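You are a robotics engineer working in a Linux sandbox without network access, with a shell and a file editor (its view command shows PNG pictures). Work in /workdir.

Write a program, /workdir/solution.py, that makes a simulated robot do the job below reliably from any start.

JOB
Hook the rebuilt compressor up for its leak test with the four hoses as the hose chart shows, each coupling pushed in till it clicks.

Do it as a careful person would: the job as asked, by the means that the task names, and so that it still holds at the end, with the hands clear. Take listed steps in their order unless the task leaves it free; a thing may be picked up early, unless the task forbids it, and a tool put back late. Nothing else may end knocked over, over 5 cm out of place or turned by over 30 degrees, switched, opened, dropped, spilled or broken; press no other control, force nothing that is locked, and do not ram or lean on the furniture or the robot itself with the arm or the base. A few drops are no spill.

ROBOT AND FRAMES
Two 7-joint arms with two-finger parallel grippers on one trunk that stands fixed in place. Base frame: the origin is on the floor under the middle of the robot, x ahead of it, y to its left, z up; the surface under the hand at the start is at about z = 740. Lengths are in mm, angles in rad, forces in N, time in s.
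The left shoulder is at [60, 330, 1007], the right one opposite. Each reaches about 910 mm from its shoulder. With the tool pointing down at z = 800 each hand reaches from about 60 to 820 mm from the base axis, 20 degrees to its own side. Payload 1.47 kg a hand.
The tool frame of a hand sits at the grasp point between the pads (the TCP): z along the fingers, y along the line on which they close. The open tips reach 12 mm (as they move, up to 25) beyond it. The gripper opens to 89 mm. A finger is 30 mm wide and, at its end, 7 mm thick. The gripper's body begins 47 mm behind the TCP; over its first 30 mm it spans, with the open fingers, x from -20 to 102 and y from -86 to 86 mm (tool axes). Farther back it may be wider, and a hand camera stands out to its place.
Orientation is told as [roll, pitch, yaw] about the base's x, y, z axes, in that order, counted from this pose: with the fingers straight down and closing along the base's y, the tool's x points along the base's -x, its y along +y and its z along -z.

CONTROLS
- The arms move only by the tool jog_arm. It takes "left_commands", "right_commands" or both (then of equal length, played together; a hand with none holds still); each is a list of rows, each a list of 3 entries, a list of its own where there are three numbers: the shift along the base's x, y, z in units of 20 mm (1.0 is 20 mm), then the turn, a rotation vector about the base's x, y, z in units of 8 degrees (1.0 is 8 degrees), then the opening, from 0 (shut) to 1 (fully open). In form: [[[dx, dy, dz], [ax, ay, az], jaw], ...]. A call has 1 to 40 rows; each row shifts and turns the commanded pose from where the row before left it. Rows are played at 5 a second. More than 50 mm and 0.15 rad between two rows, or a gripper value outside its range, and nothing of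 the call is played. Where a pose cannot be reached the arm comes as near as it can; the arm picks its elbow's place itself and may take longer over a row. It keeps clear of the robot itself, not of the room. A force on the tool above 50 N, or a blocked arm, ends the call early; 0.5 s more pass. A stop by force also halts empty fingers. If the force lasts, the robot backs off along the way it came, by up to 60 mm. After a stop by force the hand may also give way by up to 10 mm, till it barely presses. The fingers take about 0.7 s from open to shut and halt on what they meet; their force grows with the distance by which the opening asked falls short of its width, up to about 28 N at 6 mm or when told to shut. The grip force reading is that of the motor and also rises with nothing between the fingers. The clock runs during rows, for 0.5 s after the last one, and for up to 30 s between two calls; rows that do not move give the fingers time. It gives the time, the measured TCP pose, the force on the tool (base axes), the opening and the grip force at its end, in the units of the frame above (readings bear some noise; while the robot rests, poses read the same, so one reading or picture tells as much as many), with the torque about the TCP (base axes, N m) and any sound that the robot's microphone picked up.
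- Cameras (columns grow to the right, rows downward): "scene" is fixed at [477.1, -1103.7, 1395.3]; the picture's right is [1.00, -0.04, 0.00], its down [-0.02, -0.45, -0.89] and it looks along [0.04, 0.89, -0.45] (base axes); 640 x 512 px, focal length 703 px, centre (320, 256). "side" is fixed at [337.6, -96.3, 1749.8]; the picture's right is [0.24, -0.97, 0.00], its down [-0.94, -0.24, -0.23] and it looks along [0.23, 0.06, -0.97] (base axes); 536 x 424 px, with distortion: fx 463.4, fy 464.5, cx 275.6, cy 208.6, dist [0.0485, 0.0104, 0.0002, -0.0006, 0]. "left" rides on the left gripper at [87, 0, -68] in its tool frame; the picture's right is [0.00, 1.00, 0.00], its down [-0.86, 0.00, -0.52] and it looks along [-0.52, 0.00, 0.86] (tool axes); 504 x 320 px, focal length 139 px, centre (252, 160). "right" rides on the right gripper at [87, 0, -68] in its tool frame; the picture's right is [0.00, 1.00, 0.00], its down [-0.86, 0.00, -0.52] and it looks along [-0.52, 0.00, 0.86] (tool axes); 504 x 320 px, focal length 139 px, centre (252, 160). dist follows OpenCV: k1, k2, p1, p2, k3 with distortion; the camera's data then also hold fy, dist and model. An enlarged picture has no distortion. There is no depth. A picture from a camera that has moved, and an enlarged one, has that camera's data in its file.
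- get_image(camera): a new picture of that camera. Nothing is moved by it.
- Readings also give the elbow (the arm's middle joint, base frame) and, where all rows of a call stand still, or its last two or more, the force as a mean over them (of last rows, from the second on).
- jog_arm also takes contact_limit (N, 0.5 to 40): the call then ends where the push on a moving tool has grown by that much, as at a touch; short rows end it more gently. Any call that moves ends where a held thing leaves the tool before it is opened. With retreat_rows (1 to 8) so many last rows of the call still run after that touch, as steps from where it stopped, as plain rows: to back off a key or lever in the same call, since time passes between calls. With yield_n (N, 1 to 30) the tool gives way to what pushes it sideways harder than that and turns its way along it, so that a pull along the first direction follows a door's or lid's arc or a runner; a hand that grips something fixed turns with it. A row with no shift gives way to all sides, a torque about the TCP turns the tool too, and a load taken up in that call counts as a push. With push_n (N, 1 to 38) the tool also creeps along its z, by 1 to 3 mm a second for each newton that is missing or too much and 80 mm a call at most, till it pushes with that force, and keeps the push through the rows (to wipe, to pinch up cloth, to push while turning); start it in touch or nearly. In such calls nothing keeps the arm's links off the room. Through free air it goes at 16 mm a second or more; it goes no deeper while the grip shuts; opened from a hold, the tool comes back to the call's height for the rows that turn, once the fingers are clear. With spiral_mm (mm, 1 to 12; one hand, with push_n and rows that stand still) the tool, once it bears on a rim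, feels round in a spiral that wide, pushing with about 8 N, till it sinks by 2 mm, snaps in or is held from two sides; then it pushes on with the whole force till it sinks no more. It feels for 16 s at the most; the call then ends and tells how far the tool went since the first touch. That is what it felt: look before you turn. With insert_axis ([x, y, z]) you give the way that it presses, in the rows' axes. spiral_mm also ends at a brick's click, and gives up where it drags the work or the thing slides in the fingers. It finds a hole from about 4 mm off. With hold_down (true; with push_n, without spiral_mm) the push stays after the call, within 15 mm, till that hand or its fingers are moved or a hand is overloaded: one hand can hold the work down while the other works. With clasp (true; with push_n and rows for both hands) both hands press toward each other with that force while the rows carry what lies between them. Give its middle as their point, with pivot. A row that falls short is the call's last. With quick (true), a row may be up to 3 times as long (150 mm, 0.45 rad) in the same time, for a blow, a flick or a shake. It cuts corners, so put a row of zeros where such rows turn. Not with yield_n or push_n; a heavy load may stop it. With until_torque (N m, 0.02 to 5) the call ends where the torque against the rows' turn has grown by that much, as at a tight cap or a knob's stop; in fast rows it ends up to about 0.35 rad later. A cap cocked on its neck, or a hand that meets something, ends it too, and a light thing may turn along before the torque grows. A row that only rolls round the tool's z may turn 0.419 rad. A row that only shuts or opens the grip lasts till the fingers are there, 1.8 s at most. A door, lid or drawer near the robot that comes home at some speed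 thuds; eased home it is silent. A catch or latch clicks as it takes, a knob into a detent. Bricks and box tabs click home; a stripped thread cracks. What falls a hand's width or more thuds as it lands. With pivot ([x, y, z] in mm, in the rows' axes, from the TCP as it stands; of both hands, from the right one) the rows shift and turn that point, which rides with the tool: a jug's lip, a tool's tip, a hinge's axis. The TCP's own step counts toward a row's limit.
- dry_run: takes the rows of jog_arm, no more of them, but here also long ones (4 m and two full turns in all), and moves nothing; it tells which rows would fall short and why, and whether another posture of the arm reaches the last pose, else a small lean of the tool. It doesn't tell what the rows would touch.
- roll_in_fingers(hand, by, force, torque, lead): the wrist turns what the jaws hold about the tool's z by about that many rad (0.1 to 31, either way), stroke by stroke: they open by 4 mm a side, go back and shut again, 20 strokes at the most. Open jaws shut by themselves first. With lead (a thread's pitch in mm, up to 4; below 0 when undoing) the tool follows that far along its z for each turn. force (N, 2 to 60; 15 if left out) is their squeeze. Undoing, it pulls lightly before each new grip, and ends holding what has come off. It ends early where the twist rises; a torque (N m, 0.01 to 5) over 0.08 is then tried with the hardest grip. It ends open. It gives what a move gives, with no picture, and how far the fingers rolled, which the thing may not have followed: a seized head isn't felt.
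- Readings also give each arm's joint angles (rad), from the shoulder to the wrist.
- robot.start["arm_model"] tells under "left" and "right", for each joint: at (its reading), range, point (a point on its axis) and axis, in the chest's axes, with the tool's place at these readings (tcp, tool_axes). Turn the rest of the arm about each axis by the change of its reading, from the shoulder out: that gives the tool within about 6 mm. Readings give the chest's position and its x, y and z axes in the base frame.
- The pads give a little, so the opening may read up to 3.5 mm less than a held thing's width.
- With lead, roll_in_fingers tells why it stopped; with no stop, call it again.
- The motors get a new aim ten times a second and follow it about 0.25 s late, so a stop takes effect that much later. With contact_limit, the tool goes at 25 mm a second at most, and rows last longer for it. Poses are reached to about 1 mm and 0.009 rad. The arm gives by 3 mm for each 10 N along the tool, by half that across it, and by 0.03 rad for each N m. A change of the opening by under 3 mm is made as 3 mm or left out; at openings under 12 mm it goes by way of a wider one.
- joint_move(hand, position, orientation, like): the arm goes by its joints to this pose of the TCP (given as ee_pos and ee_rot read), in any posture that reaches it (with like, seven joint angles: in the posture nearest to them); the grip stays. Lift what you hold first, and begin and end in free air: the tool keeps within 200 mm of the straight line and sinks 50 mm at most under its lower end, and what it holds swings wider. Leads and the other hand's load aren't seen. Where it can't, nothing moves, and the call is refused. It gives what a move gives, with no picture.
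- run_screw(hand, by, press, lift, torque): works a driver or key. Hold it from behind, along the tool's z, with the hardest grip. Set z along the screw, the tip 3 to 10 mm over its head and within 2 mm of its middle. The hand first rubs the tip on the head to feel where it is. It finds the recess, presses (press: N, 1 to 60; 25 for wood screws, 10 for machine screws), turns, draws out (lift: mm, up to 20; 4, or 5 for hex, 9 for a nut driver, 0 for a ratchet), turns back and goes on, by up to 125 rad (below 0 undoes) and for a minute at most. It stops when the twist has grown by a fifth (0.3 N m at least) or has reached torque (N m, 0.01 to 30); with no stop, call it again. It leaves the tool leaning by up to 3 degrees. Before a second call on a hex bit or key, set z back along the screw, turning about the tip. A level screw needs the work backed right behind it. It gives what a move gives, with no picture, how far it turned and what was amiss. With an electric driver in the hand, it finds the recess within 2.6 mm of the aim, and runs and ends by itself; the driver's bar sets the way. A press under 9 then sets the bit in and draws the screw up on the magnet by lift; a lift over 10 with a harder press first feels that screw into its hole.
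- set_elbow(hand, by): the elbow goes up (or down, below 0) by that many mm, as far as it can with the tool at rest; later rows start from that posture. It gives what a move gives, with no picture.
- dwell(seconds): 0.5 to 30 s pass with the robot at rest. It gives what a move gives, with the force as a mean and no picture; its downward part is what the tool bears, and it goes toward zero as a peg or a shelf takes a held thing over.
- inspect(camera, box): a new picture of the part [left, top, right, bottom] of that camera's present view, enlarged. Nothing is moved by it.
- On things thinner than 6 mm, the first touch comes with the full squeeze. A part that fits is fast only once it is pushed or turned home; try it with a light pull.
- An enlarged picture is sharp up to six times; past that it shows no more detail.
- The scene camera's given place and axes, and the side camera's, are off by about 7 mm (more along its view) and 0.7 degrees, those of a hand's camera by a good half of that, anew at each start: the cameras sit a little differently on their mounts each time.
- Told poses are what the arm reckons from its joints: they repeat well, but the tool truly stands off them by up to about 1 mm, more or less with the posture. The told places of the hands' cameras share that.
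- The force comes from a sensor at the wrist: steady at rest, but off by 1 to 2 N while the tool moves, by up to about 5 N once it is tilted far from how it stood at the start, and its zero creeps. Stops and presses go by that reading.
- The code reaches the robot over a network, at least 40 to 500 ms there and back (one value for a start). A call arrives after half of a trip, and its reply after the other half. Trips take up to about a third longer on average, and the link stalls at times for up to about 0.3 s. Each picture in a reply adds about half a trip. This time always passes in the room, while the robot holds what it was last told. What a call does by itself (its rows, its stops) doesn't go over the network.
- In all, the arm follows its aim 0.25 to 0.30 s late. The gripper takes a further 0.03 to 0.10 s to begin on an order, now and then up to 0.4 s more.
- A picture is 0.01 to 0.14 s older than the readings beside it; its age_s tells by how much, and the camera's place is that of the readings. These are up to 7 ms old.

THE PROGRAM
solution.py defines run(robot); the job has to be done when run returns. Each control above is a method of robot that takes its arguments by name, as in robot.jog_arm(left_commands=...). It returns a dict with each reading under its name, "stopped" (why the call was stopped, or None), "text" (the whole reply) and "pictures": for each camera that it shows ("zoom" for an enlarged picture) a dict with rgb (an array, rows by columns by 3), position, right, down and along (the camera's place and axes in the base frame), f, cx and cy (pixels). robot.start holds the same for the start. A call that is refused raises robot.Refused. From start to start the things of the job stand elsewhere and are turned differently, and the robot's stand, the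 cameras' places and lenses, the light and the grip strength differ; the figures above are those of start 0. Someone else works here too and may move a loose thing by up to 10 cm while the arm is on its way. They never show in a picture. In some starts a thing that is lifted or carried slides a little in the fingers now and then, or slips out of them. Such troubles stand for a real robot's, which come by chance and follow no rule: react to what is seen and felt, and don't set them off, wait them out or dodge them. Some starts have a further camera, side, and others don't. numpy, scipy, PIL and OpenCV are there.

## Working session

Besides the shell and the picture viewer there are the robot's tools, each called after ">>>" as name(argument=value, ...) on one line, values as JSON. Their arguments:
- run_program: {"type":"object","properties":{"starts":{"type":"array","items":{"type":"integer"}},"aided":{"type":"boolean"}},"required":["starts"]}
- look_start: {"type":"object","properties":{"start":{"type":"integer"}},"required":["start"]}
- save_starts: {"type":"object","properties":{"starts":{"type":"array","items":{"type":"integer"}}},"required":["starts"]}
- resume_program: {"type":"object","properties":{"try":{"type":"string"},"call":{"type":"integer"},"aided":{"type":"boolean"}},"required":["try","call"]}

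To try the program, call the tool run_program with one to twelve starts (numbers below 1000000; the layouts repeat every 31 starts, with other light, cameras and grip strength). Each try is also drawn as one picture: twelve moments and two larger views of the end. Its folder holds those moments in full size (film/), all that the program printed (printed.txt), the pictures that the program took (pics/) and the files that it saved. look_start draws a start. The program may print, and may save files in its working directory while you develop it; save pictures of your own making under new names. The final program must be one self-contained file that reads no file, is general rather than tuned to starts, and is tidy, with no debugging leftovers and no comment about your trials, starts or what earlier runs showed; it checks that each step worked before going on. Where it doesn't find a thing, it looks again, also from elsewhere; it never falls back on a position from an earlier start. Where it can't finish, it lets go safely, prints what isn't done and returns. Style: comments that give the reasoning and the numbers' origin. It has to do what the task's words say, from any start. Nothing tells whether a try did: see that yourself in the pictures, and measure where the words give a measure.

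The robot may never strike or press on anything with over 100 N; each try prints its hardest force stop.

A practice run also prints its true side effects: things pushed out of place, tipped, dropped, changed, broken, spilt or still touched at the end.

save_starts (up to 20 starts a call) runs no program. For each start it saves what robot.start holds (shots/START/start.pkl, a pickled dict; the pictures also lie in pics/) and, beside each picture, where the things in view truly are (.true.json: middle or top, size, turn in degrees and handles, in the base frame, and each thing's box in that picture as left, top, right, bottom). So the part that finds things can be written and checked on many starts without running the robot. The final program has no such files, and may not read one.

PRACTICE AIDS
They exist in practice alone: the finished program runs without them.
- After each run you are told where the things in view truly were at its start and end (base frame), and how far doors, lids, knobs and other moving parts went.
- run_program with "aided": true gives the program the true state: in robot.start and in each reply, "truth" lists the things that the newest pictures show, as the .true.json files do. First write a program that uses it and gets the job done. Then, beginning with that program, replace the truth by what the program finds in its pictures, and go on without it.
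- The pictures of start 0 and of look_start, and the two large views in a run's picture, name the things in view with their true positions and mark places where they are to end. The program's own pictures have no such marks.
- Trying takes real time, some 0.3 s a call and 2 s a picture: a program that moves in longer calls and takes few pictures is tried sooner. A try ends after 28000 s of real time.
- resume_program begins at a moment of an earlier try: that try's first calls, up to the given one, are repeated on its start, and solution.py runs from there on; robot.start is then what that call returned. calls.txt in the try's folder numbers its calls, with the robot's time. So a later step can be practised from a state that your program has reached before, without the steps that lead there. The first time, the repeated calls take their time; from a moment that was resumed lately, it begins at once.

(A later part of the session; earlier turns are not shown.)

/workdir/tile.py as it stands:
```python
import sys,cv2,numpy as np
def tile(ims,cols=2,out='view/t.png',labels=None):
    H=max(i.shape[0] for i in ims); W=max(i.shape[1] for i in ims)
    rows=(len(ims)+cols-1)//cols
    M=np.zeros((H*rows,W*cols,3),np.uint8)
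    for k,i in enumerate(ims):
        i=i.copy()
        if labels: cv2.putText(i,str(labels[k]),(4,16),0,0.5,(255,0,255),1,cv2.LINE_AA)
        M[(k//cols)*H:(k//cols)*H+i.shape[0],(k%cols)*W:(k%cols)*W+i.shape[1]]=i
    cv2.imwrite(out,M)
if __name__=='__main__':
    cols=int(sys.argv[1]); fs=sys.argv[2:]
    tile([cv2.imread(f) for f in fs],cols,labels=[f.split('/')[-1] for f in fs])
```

```bash
cd /workdir && cat src/40_couplings.py; cat devtail.py build.sh pics.py t_plan.py; ls runs/019_start38 runs/019_start38/film
```

```text
# ---------------------------------------------------------------- couplings

Coupling = namedtuple("Coupling", "colour centre axis")

MOST_DOUBT = 0.4                   # couplings score under 0.3, look-alikes mostly over 0.5
RING = np.array([[np.cos(t), np.sin(t)] for t in np.arange(16) * np.pi / 8])


def cover(view, pixels, coupling, part, blur):
    """How much of each pixel a part's silhouette covers, with edges so soft (mm)."""
    low, high, radius = part
    rim = coupling.centre + radius * RING @ across(coupling.axis)
    corners, span = view.project(np.concatenate([rim + low * coupling.axis, rim + high * coupling.axis]))
    edges = ConvexHull(corners).equations
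    outside = (pixels @ edges[:, :2].T + edges[:, 2]).max(axis=1) * span.mean()
    return ramp(outside, blur, -blur)


def draw(view, pixels, coupling, blur):
    """What shows of the body, the ferrule and the hose, painted from far to near."""
    parts = [NIPPLE, BODY, FERRULE, HOSE_STUB]
    if np.dot(coupling.axis, coupling.centre - view.pose()[0]) > 0:
        parts.reverse()
    shown, free = {}, 1.0
    for part in parts:
        covered = cover(view, pixels, coupling, part, blur)
        shown[part], free = covered * free, free * (1 - covered)
    return shown[BODY], shown[FERRULE], shown[HOSE_STUB]


class Patch:
    """The pixels of one view that tell about a coupling, and their colours."""

    def __init__(self, view, coupling):
        self.view = view
        middle, self.span = view.project(coupling.centre - 8 * coupling.axis)
        step = max(1.0, 0.6 / self.span)
        offsets = np.arange(-32, 32, step * self.span) / self.span
        pixels = middle + np.stack(np.meshgrid(offsets, offsets), -1).reshape(-1, 2)
        pixels = pixels[view.shows(pixels)]
        pixels = pixels[cover(view, pixels, coupling, (-33.0, 18.0, 13.0), 0.1) > 0]
        self.pixels = pixels
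        self.colour = sample(view.mask(coupling.colour), pixels)
        self.brass = sample(view.mask("brass"), pixels)
        self.weight = ((1 - sample(view.hoses(but=coupling.colour), pixels))
                       * (1 - cover(view, pixels, coupling, HOSE_BEYOND, 1.0)))

    def misfit(self, coupling, blur):
        body, _, hose = draw(self.view, self.pixels, coupling, max(blur, self.span))
        return (body + hose - self.colour) * self.weight

    def doubt(self, coupling):
        """The share of the coupling's area that the picture contradicts."""
        body, ferrule, _ = draw(self.view, self.pixels, coupling, self.span)
        wrong = np.sum(self.misfit(coupling, 0.0) ** 2)
        # The ferrule glints, so to be half brass is all that is asked of it.
        wrong += 2 * max(0.0, np.sum(ferrule * self.weight * (0.5 - self.brass)))
        return wrong / max(np.sum(body * self.weight), 1.0)


def moved(coupling, change):
    """The coupling shifted by change[:3] and its axis bent by change[3:] / 25 mm."""
    return coupling._replace(centre=coupling.centre + change[:3],
                             axis=unit(coupling.axis + change[3:] / 25))


def fit_coupling(views, guess, stiffness=0.05 * np.eye(6)):
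    """Move the model till its silhouettes lie on those in the views (Gauss-Newton).

    The stiffness holds it to the guess.  Returns it, with the doubt in each view.
    """
    change = np.zeros(6)
    for blur in (2.5, 0.6):
        patches = [Patch(view, moved(guess, change)) for view in views]

        def misfit(trial):
            return np.concatenate([patch.misfit(moved(guess, trial), blur) for patch in patches]
                                  + [stiffness @ trial])

        for _ in range(5):
            now = misfit(change)
            slopes = np.column_stack([(misfit(change + 0.2 * e) - now) / 0.2 for e in np.eye(6)])
            # The damping keeps a step from running off where the views tell little.
            step = -np.linalg.solve(slopes.T @ slopes + 0.5 * np.eye(6), slopes.T @ now)
            change += step
            if np.abs(step).max() < 0.15:
                break
    coupling = moved(guess, change)
    return coupling, np.array([Patch(view, coupling).doubt(coupling) for view in views])


def directions(count):
    """Unit vectors spread evenly over the sphere (a Fibonacci spiral)."""
    z = np.linspace(-1, 1, count)
    angle = np.arange(count) * np.pi * (3 - np.sqrt(5))
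    return np.column_stack([np.sqrt(1 - z * z) * np.cos(angle), np.sqrt(1 - z * z) * np.sin(angle), z])


def guess_coupling(views, colour, ray):
    """The likeliest coupling on a line of points, and the views that show it."""
    likeness = []
    for view in views:
        pixels, span = view.project(ray)
        radius = sample(view.depth_in(colour), pixels) * span
        likeness.append(ramp(radius, 3.5, 7.0) * ramp(radius, 13.0, 10.0) * view.shows(pixels, 8 / span))
    best = np.argmax(ndimage.gaussian_filter1d(np.sum(likeness, axis=0), 1.5))
    views = [view for view, like in zip(views, likeness) if like[best] > 0.3]
    if len(views) < 2:
        return None, []
    axes = directions(500)

    def seen(name, along):
        return sum(sample(view.mask(name), view.project(ray[best] + along * axes)[0]) for view in views)

    score = (seen(colour, -29) + seen(colour, -35) + seen("brass", -18) - 0.5 * seen(colour, -18)
             + 0.5 * (seen(colour, 7) + seen(colour, -7)) - seen(colour, 20))
    if score.max() < 1.8 * len(views):
        return None, []
    return Coupling(colour, ray[best], axes[np.argmax(score)]), views


def has_hose(view, coupling):
    """False if no hose is where the coupling's must be, which rules out caps and knobs."""
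    ring = coupling.centre - 48 * coupling.axis + 6 * RING @ across(coupling.axis)
    pixels = view.project(ring)[0]
    return not view.shows(pixels).all() or sample(view.hoses(), pixels).max() > 0.5


def find_couplings(views, colour):
    """The couplings of this colour that at least two views show, the surest first."""
    found, tried = [], []
    for view in views:
        depth = view.depth_in(colour)
        peaks = np.argwhere((depth == ndimage.maximum_filter(depth, 9)) & (depth > 2))[:, ::-1]
        for pixel in peaks:
            ray = view.at_height(pixel, BENCH + np.arange(2.0, 260.0, 3.0))
            # Even at its farthest, on the bench, a body is thicker than a hose.
            if depth[pixel[1], pixel[0]] * view.project(ray[0])[1] < 5.8:
                continue
            guess, showing = guess_coupling(views, colour, ray)
            if guess is None or any(np.linalg.norm(guess.centre - old) < 10 for old in tried):
                continue
            tried.append(guess.centre)
            coupling, doubts = fit_coupling(showing, guess)
            doubt = np.sort(doubts)[1]
            if doubt < MOST_DOUBT and all(has_hose(view, coupling) for view in showing):
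                found.append((doubt, coupling))
    couplings = []
    for _, coupling in sorted(found, key=lambda pair: pair[0]):
        if all(np.linalg.norm(coupling.centre - other.centre) > 14 for other in couplings):
            couplings.append(coupling)
    return couplings


def fit_held(view, held, pose):
    """A held coupling (in tool axes) as it has slid and tipped between the flat pads.

    Down its front, the colour falls where the hose meets the ferrule, comes back
    on the body's shoulder, and falls again at the body's flank and at its end.
    Nothing tells the distance from the camera, so that is kept as it was.
    """
    along, out, sign = np.array([(FERRULE[0], HOSE_STUB[2], 1), (BODY[0], FERRULE[2], -1),
                                 (BODY[0], BODY[2], 1), (BODY[1], BODY[2], 1)]).T
    blur = np.array([0.5, 1.2]) / view.project(pose.position)[1]
    # Scaled so that a fall from the full colour to grey reads 1.
    fall = -2.5 * blur[0] * ndimage.gaussian_filter(view.strength(held.colour), blur, order=(1, 0))
    slide, lean = (grid.ravel() for grid in np.meshgrid(np.arange(-9, 9, 0.2), np.arange(-0.2, 0.72, 0.01)))
    centres = held.centre + np.outer(slide, np.cross([0, 1, 0], unit(held.centre - CAMERA_PLACE)))
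    axes = np.column_stack([-np.cos(lean), 0 * lean, np.sin(lean)])
    edges = (centres[:, None] + along[:, None] * axes[:, None]
             + out[:, None] * np.cross(axes, [0, 1, 0])[:, None])
    score = (sample(fall, view.project(pose.position + edges @ pose.axes.T)[0]) @ sign
             - (slide / 12) ** 2 - ((lean - lean_of(held)) / 0.6) ** 2)
    best = np.argmax(score)
    print("score %.2f slide %.1f tip %.2f" % (score[best], slide[best], lean[best] - lean_of(held)))  # dev
    # All four edges sum to about 2; far less means that a hose hides them.
    return held._replace(centre=centres[best], axis=axes[best]) if score[best] > 0.7 else held


def lean_of(held):
    """How far the tool leans from square to a held coupling, toward its hose."""
    return np.arctan2(held.axis[2], -held.axis[0])


# ======== development only ========
import pickle, traceback, time
np.set_printoptions(suppress=True, precision=2, linewidth=200)
LOG = []
CAP = 2300
class Spy:
    def __init__(s, r): s._r = r; s.start = r.start; s.Refused = r.Refused; s.n = 0
    def __getattr__(s, name):
        def call(**k):
            t0 = time.time()
            try: r = getattr(s._r, name)(**k)
            except s.Refused as e:
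                print('   REFUSED', name, e); raise
            s.n += 1
            keep = {a: b for a, b in r.items() if a != 'truth'}
            if r.get('truth'): keep['truth'] = [x for x in r['truth'] if 'coupling' in x['name']]
            if r.get('clock', 0) > CAP: raise RuntimeError('dev clock cap')
            keep['real'] = time.time() - t0
            LOG.append((s.n, name, k, keep))
            t = r.get('text', '')
            odd = [l[:110] for l in t.split('\n') if any(w in l for w in ('leant', 'heard', 'stopped in', 'fell short', 'falls short', 'left the', 'slid'))]
            if odd and name != 'dry_run' and odd != ['heard: snap']: print('   !!', name, odd)
            return r
        return call
_run = run
_print = print
SPY = None
TRACE = []
def print(*a, **k):
    line = ' '.join(['[%d]' % (SPY.n if SPY else 0)] + [str(x) for x in a])
    TRACE.append(line)
    if any(w in line for w in ('Not done', 'Nothing done', 'All eight')): _print(line, 'steps', sum('PLAN' in l for l in TRACE), 'odd', sum('!!' in l for l in TRACE))
def run(robot):
    global SPY
    SPY = Spy(robot)
    try: _run(SPY)
    except Exception: traceback.print_exc()
    finally:
        pickle.dump(LOG, open('log.pkl', 'wb')); open('trace.txt', 'w').write('\n'.join(TRACE) + '\n')

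def true_near(c):
    T = [x for x in LOG[-1][3].get('truth', []) if x['name'].startswith(c.colour)]
    return min(T, key=lambda x: np.linalg.norm(x['centre'] - c.centre), default=None)
def true_off(c):
    t = true_near(c)
    return '' if t is None else 'ERR %s tilt %d/%d' % (c.centre - 0.75 * c.axis - t['centre'], np.degrees(np.arccos(-c.axis[2])), t['tilt'])
def true_held(hand, held):
    return true_off(in_base(held, hand.pose))
#!/bin/bash
# build.sh [dev [extra.py]]  -> solution.py
cd /workdir
if [ "$1" = dev ]; then cat src/[0-9]*.py devtail.py $2 > solution.py; else cat src/[0-9]*.py | grep -v '  # dev$' > solution.py; fi
python3 -m py_compile solution.py && wc -l solution.py
import sys,pickle
from tile import tile
L=pickle.load(open('runs/%s/log.pkl'%sys.argv[1],'rb'))
cols=int(sys.argv[2]); want=[]
for a in sys.argv[3:]:
    if '-' in a: lo,hi=map(int,a.split('-')); want+=range(lo,hi+1)
    else: want.append(int(a))
P=[(n,p['rgb'][...,::-1].copy(),k.get('camera')) for n,name,k,r in L if n in want for p in r.get('pictures',{}).values()]
tile([p[1] for p in P],cols,labels=['%d %s'%(p[0],p[2]) for p in P])
# offline planning on logged survey: t_plan.py RUN lo hi PLUGGED,...
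from lib import *
import sys
run,lo,hi=sys.argv[1],int(sys.argv[2]),int(sys.argv[3])
L=pickle.load(open('runs/%s/log.pkl'%run,'rb'))
class R: start=pickle.load(open('shots/0/start.pkl','rb')); Refused=Exception
job=Job(R); cams={h.name:h.camera for h in job.hands}
pics=[(n,k['camera'],p) for n,name,k,r in L for p in r.get('pictures',{}).values() if name=='inspect']
V=[View(p,cams[c]) for n,c,p in [p for p in pics if p[2]['f']>300 and p[2]['f']<310][:12]]
job.sockets=locate_sockets(V,list(cams.values())); job.middle=(job.sockets['VAC']+job.sockets['LOW'])/2; job.middle[2]=740.4
job.chart={'yellow': ['INLET', 'VAC'], 'green': ['N2', 'GAS'], 'blue': ['LOW', 'S'], 'red': ['HIGH', 'D']}
job.plugged=set(sys.argv[4].split(','))-{''}
views=[View(p,cams[c]) for n,c,p in pics if lo<=n<=hi]
t=time.time(); P=job.plans(views); print(len(views),'views',time.time()-t)
for p in P[:8]: print(round(p.cost),p.coupling.colour,p.socket,type(p.means).__name__,p.means.pose.position,p.means.pose.axes[:,2],p.means.pose.axes[:,0],p.means[1:])
for c in {id(p.coupling):p.coupling for p in P}.values(): print(c.colour,[s.round().tolist() for s in hose_spots(views,c,740.4)])
print(job.sockets['S'])
runs/019_start38:
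calls.txt
film
film.png
log.pkl
pics
printed.txt
solution.py
trace.txt

runs/019_start38/film:
00_0s.png
01_38s.png
02_78s.png
03_106s.png
04_172s.png
05_261s.png
06_367s.png
07_532s.png
08_771s.png
09_905s.png
10_1065s.png
11_1219s.png
```

```bash
cd /workdir && grep -n -E "PLAN|loose|blue|rake|!!" runs/019_start38/trace.txt | cut -c1-260 | head -60; python3 pics.py 019_start38 3 496-512
```

```text
12:[55] {'yellow': ['INLET', 'VAC'], 'green': ['N2', 'GAS'], 'blue': ['LOW', 'S'], 'red': ['HIGH', 'D']}
16:[71] loose [('yellow', [538.0, 409.0, 749.0], [0.1, 1.0, -0.0]), ('yellow', [464.0, -121.0, 750.0], [-0.1, -1.0, 0.0]), ('green', [651.0, 358.0, 749.0], [0.1, 1.0, -0.0]), ('green', [610.0, -65.0, 748.0], [-0.0, -1.0, -0.0]), ('blue', [687.0, -51.0, 749.0],
25:[71]    blue S 97 [114, 115]
26:[71]    blue S 97 [139, 141, 141]
27:[71]    blue LOW 61 [237, 314]
28:[71]    blue LOW 61 [101, 101, 103]
34:[73] PLAN left red HIGH Grip 84
46:[120] loose [('yellow', [538.0, 409.0, 749.0], [0.1, 1.0, 0.0]), ('yellow', [464.0, -121.0, 749.0], [-0.2, -1.0, 0.1]), ('green', [651.0, 358.0, 749.0], [0.1, 1.0, -0.0]), ('green', [611.0, -65.0, 748.0], [-0.0, -1.0, -0.1]), ('blue', [559.0, 427.0, 749.0],
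55:[120]    blue LOW 64 [240, 316]
56:[120]    blue LOW 64 [104, 104, 106]
60:[122] PLAN right red D Grip 3
71:[169] loose [('yellow', [538.0, 409.0, 749.0], [0.1, 1.0, -0.0]), ('yellow', [464.0, -120.0, 748.0], [-0.2, -1.0, 0.0]), ('green', [651.0, 358.0, 748.0], [0.1, 1.0, -0.0]), ('green', [611.0, -64.0, 747.0], [-0.0, -1.0, -0.1]), ('blue', [687.0, -51.0, 748.0]
80:[169]    blue S 97 [154, 155]
81:[169]    blue S 97 [139, 141, 143]
82:[169]    blue LOW 61 [237, 314]
83:[169]    blue LOW 61 [101, 101, 103]
85:[171] PLAN left yellow VAC Grip 91
97:[216] loose [('yellow', [526.0, 483.0, 752.0], [-0.5, 0.8, -0.4]), ('green', [651.0, 358.0, 749.0], [0.1, 1.0, -0.0]), ('green', [610.0, -65.0, 748.0], [-0.0, -1.0, -0.0]), ('blue', [687.0, -51.0, 749.0], [0.2, -1.0, 0.0])]
104:[216]    blue S 95 [145, 146]
105:[216]    blue S 95 [137, 138, 141]
107:[218] PLAN left yellow INLET Grip 12
118:[264] loose [('green', [651.0, 359.0, 749.0], [0.1, 1.0, -0.0]), ('green', [610.0, -65.0, 748.0], [-0.0, -1.0, -0.0]), ('blue', [560.0, 427.0, 748.0], [-0.3, 0.9, -0.0])]
123:[264]    blue LOW 64 [72, 74]
124:[264]    blue LOW 64 [104, 104, 106]
126:[266] PLAN left blue LOW Grip 72
138:[311] loose [('green', [651.0, 358.0, 749.0], [0.1, 1.0, -0.0]), ('green', [610.0, -65.0, 748.0], [-0.0, -1.0, -0.0]), ('blue', [680.0, -187.0, 752.0], [-0.6, -0.7, -0.4])]
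143:[311]    blue S 0 []
144:[311]    blue S 0 []
147:[327] loose [('green', [610.0, -65.0, 749.0], [-0.0, -1.0, -0.0]), ('green', [651.0, 359.0, 748.0], [0.1, 1.0, -0.0]), ('blue', [680.0, -187.0, 752.0], [-0.6, -0.7, -0.4])]
152:[327]    blue S 0 []
153:[327]    blue S 0 []
156:[355] loose [('green', [610.0, -65.0, 749.0], [-0.0, -1.0, -0.0]), ('green', [651.0, 359.0, 748.0], [0.1, 1.0, -0.0]), ('blue', [680.0, -187.0, 752.0], [-0.6, -0.7, -0.4])]
161:[355]    blue S 0 []
162:[355]    blue S 0 []
164:[357] PLAN left green GAS Grip 75
176:[404] loose [('green', [674.0, 468.0, 759.0], [-0.2, 0.7, -0.7]), ('blue', [680.0, -187.0, 751.0], [-0.6, -0.7, -0.4])]
179:[404]    blue S 0 []
180:[404]    blue S 0 []
183:[420] loose [('green', [674.0, 468.0, 759.0], [-0.2, 0.7, -0.7]), ('blue', [680.0, -187.0, 752.0], [-0.6, -0.7, -0.4])]
186:[420]    blue S 0 []
187:[420]    blue S 0 []
190:[448] loose [('green', [674.0, 468.0, 759.0], [-0.2, 0.7, -0.7]), ('blue', [680.0, -187.0, 752.0], [-0.6, -0.7, -0.4])]
193:[448]    blue S 0 []
194:[448]    blue S 0 []
196:[450] PLAN left green N2 Grip 13
207:[496] loose [('blue', [680.0, -187.0, 752.0], [-0.6, -0.7, -0.4])]
208:[496]    blue S 0 []
209:[496]    blue S 0 []
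212:[512] loose [('blue', [680.0, -187.0, 752.0], [-0.6, -0.7, -0.4])]
213:[512]    blue S 0 []
214:[512]    blue S 0 []
217:[540] loose [('blue', [680.0, -187.0, 752.0], [-0.6, -0.7, -0.4])]
218:[540]    blue S 0 []
219:[540]    blue S 0 []
220:[540] Not done: blue hose at S
```

View /workdir/runs/019_start38/film.png

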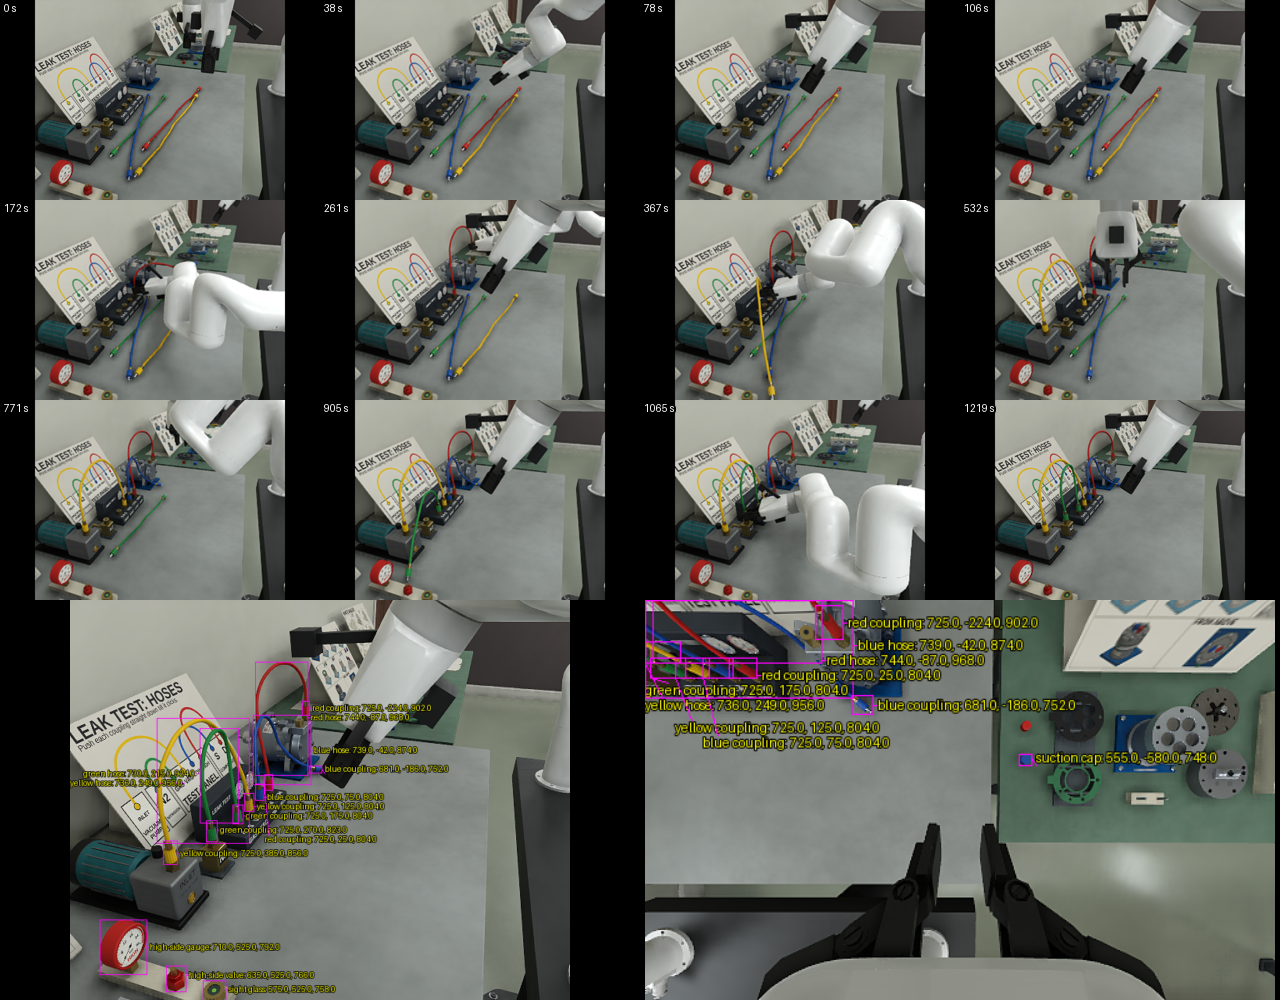

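View /workdir/view/t.png

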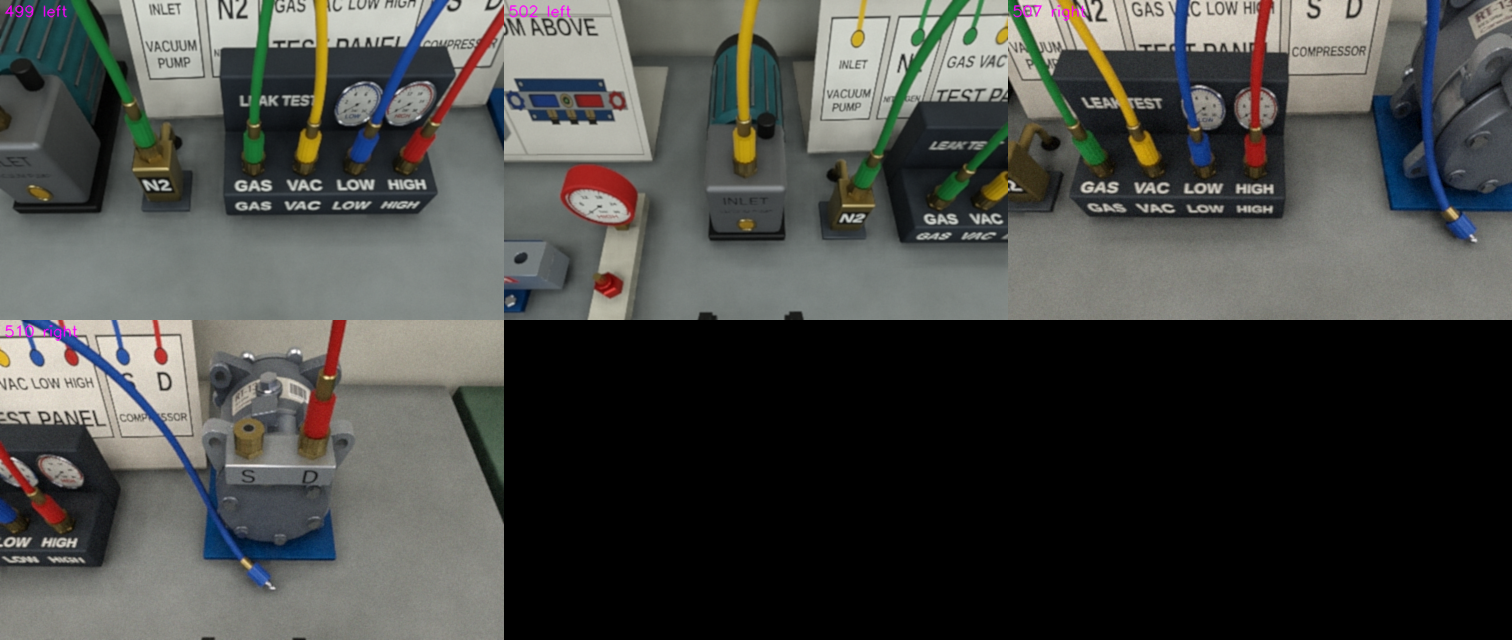

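```bash
cd /workdir && cp -r src src_v5 && grep -l "rake " runs/01[6-9]*/trace.txt | tr '\n' ' '; echo; grep -h -A0 -E "PLAN.*Rake" runs/01[6-9]*/trace.txt | wc -l; for r in $(grep -l "PLAN.*Rake" runs/01[7-9]*/trace.txt); do echo $r; grep -E "PLAN|Not done|All eight" $r | cut -d' ' -f1,3-7 | tr '\n' ';'; echo; done; head -12 runs/019_start38/trace.txt | cut -c1-420; ls shots | tr '\n' ' '; tail -3 runs/019_start38/calls.txt | cut -c1-150; cat x_shoulder.py
```

```text
runs/016_start14/trace.txt runs/016_start3/trace.txt runs/016_start4/trace.txt runs/016_start5/trace.txt runs/016_start7/trace.txt runs/016_start8/trace.txt runs/016_start9/trace.txt runs/017_start0/trace.txt runs/017_start15/trace.txt runs/017_start16/trace.txt runs/017_start17/trace.txt runs/017_start19/trace.txt runs/017_start20/trace.txt runs/017_start27/trace.txt runs/017_start6/trace.txt runs/018_start0/trace.txt runs/018_start20/trace.txt runs/018_start21/trace.txt runs/018_start22/trace.txt runs/018_start23/trace.txt runs/018_start24/trace.txt runs/019_start17/trace.txt runs/019_start37/trace.txt runs/019_start49/trace.txt runs/019_start56/trace.txt runs/019_start58/trace.txt runs/019_start59/trace.txt runs/019_start60/trace.txt 
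85
runs/017_start0/trace.txt
[67] left green N2 Grip 78;[130] right green GAS Rake 40;[152] right yellow VAC Grip 89;[199] right blue S Grip 104;[244] right red D Grip 119;[287] right red HIGH Grip 37;[333] right red HIGH Grip 27;[382] right green GAS Grip 9;[441] right red HIGH Rake 44;[463] right red HIGH Grip 24;[498] right red HIGH Rake 47;[521] right blue LOW Grip 21;[547] right blue LOW Rake 47;[569] right red HIGH Grip 3;[604] right red HIGH Grip 18;[666] right blue LOW Grip 51;[696] right blue LOW Rake 52;[718] right blue LOW Grip 34;[833] done: yellow hose at INLET;
runs/017_start15/trace.txt
[67] left green N2 Grip 76;[122] right green GAS Grip 3;[186] left red HIGH Grip 79;[245] right red D Grip 4;[273] left blue LOW Grip 80;[331] right blue S Grip 5;[380] right yellow VAC Grip 93;[437] left yellow INLET Grip 5;[520] left green GAS Grip 10;[597] right red D Rake 42;[619] right red D Grip 2;[716] right blue S Grip 9;[768] eight couplings have clicked in.;
runs/017_start16/trace.txt
[67] left green N2 Grip 77;[111] left green GAS Grip 2;[157] left yellow VAC Grip 90;[200] left yellow INLET Grip 21;[243] left blue LOW Rake 110;[265] left red HIGH Grip 107;[314] left blue LOW Grip 78;[362] right red D Grip 5;[407] right blue S Grip 12;[452] eight couplings have clicked in.;
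runs/017_start17/trace.txt
[67] left red HIGH Grip 77;[121] right red D Grip 4;[174] right yellow VAC Grip 91;[202] left yellow INLET Grip 102;[260] right yellow VAC Grip 4;[305] right green GAS Rake 103;[327] left green N2 Rake 112;[349] left green N2 Grip 76;[404] right green GAS Grip 12;[467] right blue S Grip 115;[535] right blue LOW Grip 11;[577] left blue LOW Grip 39;[631] right blue LOW Rake 48;[653] right blue LOW Grip 2;[750] done: yellow hose at VAC;
runs/017_start19/trace.txt
[67] left green N2 Grip 75;[112] right green GAS Grip 3;[160] left red HIGH Grip 81;[211] right red D Grip 4;[257] right yellow VAC Grip 98;[302] left yellow INLET Grip 4;[347] left blue LOW Rake 108;[369] left blue LOW Grip 85;[414] right blue S Grip 4;[442] right blue S Grip 5;[485] eight couplings have clicked in.;
runs/017_start20/trace.txt
[67] left green N2 Grip 73;[114] left green GAS Grip 10;[159] right yellow VAC Grip 96;[205] left yellow INLET Grip 4;[248] left blue LOW Grip 102;[292] right blue S Grip 4;[336] left red HIGH Grip 105;[364] left red HIGH Rake 116;[386] left red HIGH Grip 72;[470] done: red hose at D;
runs/017_start27/trace.txt
[67] left green GAS Grip 66;[124] left green N2 Grip 6;[169] right yellow VAC Grip 86;[215] left yellow INLET Grip 4;[259] left red HIGH Grip 85;[306] right red D Grip 4;[352] left blue LOW Rake 104;[374] left blue LOW Grip 66;[435] right blue S Grip 13;[479] eight couplings have clicked in.;
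runs/017_start6/trace.txt
[67] right green GAS Grip 81;[113] left green N2 Grip 12;[158] right yellow VAC Grip 90;[204] left yellow INLET Grip 13;[249] left red HIGH Grip 85;[298] right red D Grip 4;[343] right blue S Grip 106;[371] right blue S Rake 138;[393] right blue S Grip 109;[441] right blue LOW Grip 24;[486] eight couplings have clicked in.;
runs/018_start0/trace.txt
[73] left green N2 Grip 79;[119] left green GAS Grip 2;[167] left red HIGH Grip 84;[218] right red D Grip 4;[264] right yellow VAC Grip 89;[313] left yellow INLET Grip 8;[359] left blue LOW Rake 109;[384] left blue LOW Grip 79;[432] right blue S Grip 4;[478] eight couplings have clicked in.;
runs/018_start20/trace.txt
[73] left green N2 Grip 74;[126] left green GAS Grip 21;[172] right yellow VAC Grip 93;[219] left yellow INLET Grip 4;[255] left yellow INLET Grip 22;[320] left blue LOW Grip 103;[367] right blue S Grip 4;[414] left red HIGH Rake 116;[439] right red D Rake 143;[464] left red HIGH Grip 80;[512] right red D Grip 4;[557] eight couplings have clicked in.;
runs/018_start21/trace.txt
[73] left green GAS Grip 77;[119] left green N2 Grip 11;[166] left yellow VAC Grip 89;[214] left yellow INLET Grip 32;[262] left red HIGH Grip 84;[309] right red D Grip 4;[358] left blue LOW Rake 110;[383] left blue LOW Grip 69;[431] right blue S Grip 4;[478] eight couplings have clicked in.;
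runs/018_start22/trace.txt
[73] left green N2 Grip 79;[122] right green GAS Grip 2;[170] left red HIGH Grip 80;[219] right red D Grip 4;[267] right yellow VAC Grip 89;[316] left yellow INLET Grip 20;[355] left yellow INLET Grip 2;[401] left blue LOW Rake 102;[426] right blue S Rake 145;[451] left blue LOW Grip 75;[498] right blue S Grip 4;[542] eight couplings have clicked in.;
runs/018_start23/trace.txt
[73] left red HIGH Grip 80;[121] right red D Grip 4;[168] left blue LOW Grip 81;[217] right blue S Grip 4;[265] right yellow VAC Grip 90;[311] left yellow INLET Grip 8;[358] right green GAS Rake 106;[383] left green N2 Rake 110;[408] left green N2 Grip 84;[465] right green GAS Grip 2;[511] eight couplings have clicked in.;
runs/018_start24/trace.txt
[76] right blue LOW Grip 69;[125] right blue S Grip 6;[175] right red HIGH Rake 109;[200] left green N2 Grip 87;[247] right green GAS Grip 10;[296] right yellow VAC Grip 91;[342] left yellow INLET Grip 12;[390] right red D Rake 146;[415] right red HIGH Grip 79;[461] right red D Grip 4;[505] eight couplings have clicked in.;
runs/019_start17/trace.txt
[73] left red HIGH Grip 76;[132] right red D Grip 4;[189] right yellow VAC Grip 91;[247] left yellow INLET Grip 9;[307] right green GAS Rake 104;[332] left blue LOW Rake 113;[357] left green N2 Grip 112;[415] right green GAS Grip 5;[476] left blue LOW Grip 79;[539] right blue S Grip 4;[569] right blue S Grip 11;[627] eight couplings have clicked in.;
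runs/019_start37/trace.txt
[73] right yellow VAC Grip 86;[121] left yellow INLET Grip 16;[167] right blue S Grip 103;[235] left blue LOW Grip 36;[282] left green N2 Rake 112;[307] left green N2 Grip 80;[354] right green GAS Grip 15;[401] left red HIGH Grip 86;[449] right red D Grip 4;[495] eight couplings have clicked in.;
runs/019_start49/trace.txt
[73] left green N2 Grip 77;[121] right green GAS Grip 3;[168] left red HIGH Grip 79;[216] right red D Grip 4;[264] right yellow VAC Grip 91;[311] left yellow INLET Grip 6;[359] left blue LOW Rake 102;[384] right blue S Rake 147;[409] left blue LOW Grip 74;[455] right blue S Grip 4;[500] eight couplings have clicked in.;
runs/019_start56/trace.txt
[73] right yellow VAC Grip 87;[121] left yellow INLET Grip 4;[167] left red HIGH Grip 87;[214] right red D Grip 3;[261] left blue LOW Grip 96;[307] right blue S Grip 10;[354] left green N2 Rake 112;[379] left green N2 Grip 80;[427] left green GAS Grip 8;[471] eight couplings have clicked in.;
runs/019_start58/trace.txt
[73] right yellow VAC Grip 87;[120] left yellow INLET Grip 5;[170] right green GAS Grip 67;[202] left red HIGH Grip 85;[252] right red D Grip 4;[282] right red D Grip 19;[330] left green N2 Rake 104;[355] left green N2 Grip 71;[405] right green GAS Rake 56;[433] left green GAS Rake 50;[458] left green GAS Grip 10;[505] left blue LOW Grip 79;[555] right blue S Grip 4;[601] eight couplings have clicked in.;
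runs/019_start59/trace.txt
[73] left green N2 Grip 71;[119] right green GAS Grip 13;[168] left red HIGH Grip 75;[231] right red D Grip 4;[278] left blue LOW Rake 108;[303] left blue LOW Grip 74;[351] right blue S Grip 11;[397] right yellow VAC Grip 94;[455] left yellow INLET Grip 5;[498] eight couplings have clicked in.;
runs/019_start60/trace.txt
[73] right green N2 Grip 78;[123] right green GAS Grip 30;[170] left blue LOW Grip 81;[220] right blue S Grip 4;[268] right red HIGH Grip 79;[356] right red D Grip 4;[403] left yellow INLET Rake 132;[428] right yellow VAC Grip 97;[476] left yellow INLET Grip 4;[521] eight couplings have clicked in.;
[1] go left [-0.05  0.04  0.01  0.01  0.04 -0.04 -0.03] [ -73.   540.1 1171. ]
[4] tips [[-12.    -8.35]
 [-12.71  -9.41]]
[6] go right [-0.04  0.03  0.01  0.01  0.03 -0.04 -0.02] [ -72.  -542.2 1169. ]
[9] tips [[0.55 6.85]
 [7.09 7.9 ]]
[30] go left [-0.05  0.04  0.01  0.    0.04 -0.04 -0.03] [ -72.2  540.  1171. ]
[50] go right [-0.04  0.03  0.01  0.    0.03 -0.03 -0.03] [ -72.1 -542.1 1168.9]
[50] {'INLET': [725.7, 385.5, 844.0], 'GAS': [725.5, 175.2, 791.9], 'VAC': [725.5, 125.1, 792.0], 'LOW': [725.4, 75.1, 792.1], 'HIGH': [725.3, 25.0, 792.2], 'S': [725.1, -176.2, 890.4], 'D': [725.1, -224.2, 890.2], 'N2': [725.6, 270.4, 811.0]}
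[50] mounts [(array([ 1.61,  1.52, -1.32]), array([-0.09,  0.5 ,  0.37])), (array([-1.39, -0.57,  2.06]), array([ 0.34,  0.26, -0.41]))]
[55] go left [-0.06  0.05  0.02  0.01  0.05 -0.05 -0.03] [ -75.   535.9 1174. ]
[55] {'yellow': ['INLET', 'VAC'], 'green': ['N2', 'GAS'], 'blue': ['LOW', 'S'], 'red': ['HIGH', 'D']}
0 1 10 11 12 13 14 15 16 17 18 19 2 20 21 22 23 24 25 26 27 28 29 3 30 4 5 6 7 8 9 538 1215.4 s inspect
539 1218.0 s jog_arm
540 1218.9 s joint_move

_push = Job.push
def _forced(self, hand, held, mouth):
    global MOST_PUSH
    force = np.allclose(hand.robot.start['left_ee_pos'], [456.7, 220.7, 1023.9], atol=0.5) and np.allclose(hand.robot.start['right_ee_pos'], [369.1, -131.5, 1115.5], atol=0.5)
    MOST_PUSH = 17 if force and hand.width > 13.5 else 41
    return _push(self, hand, held, mouth)
Job.push = _forced
```

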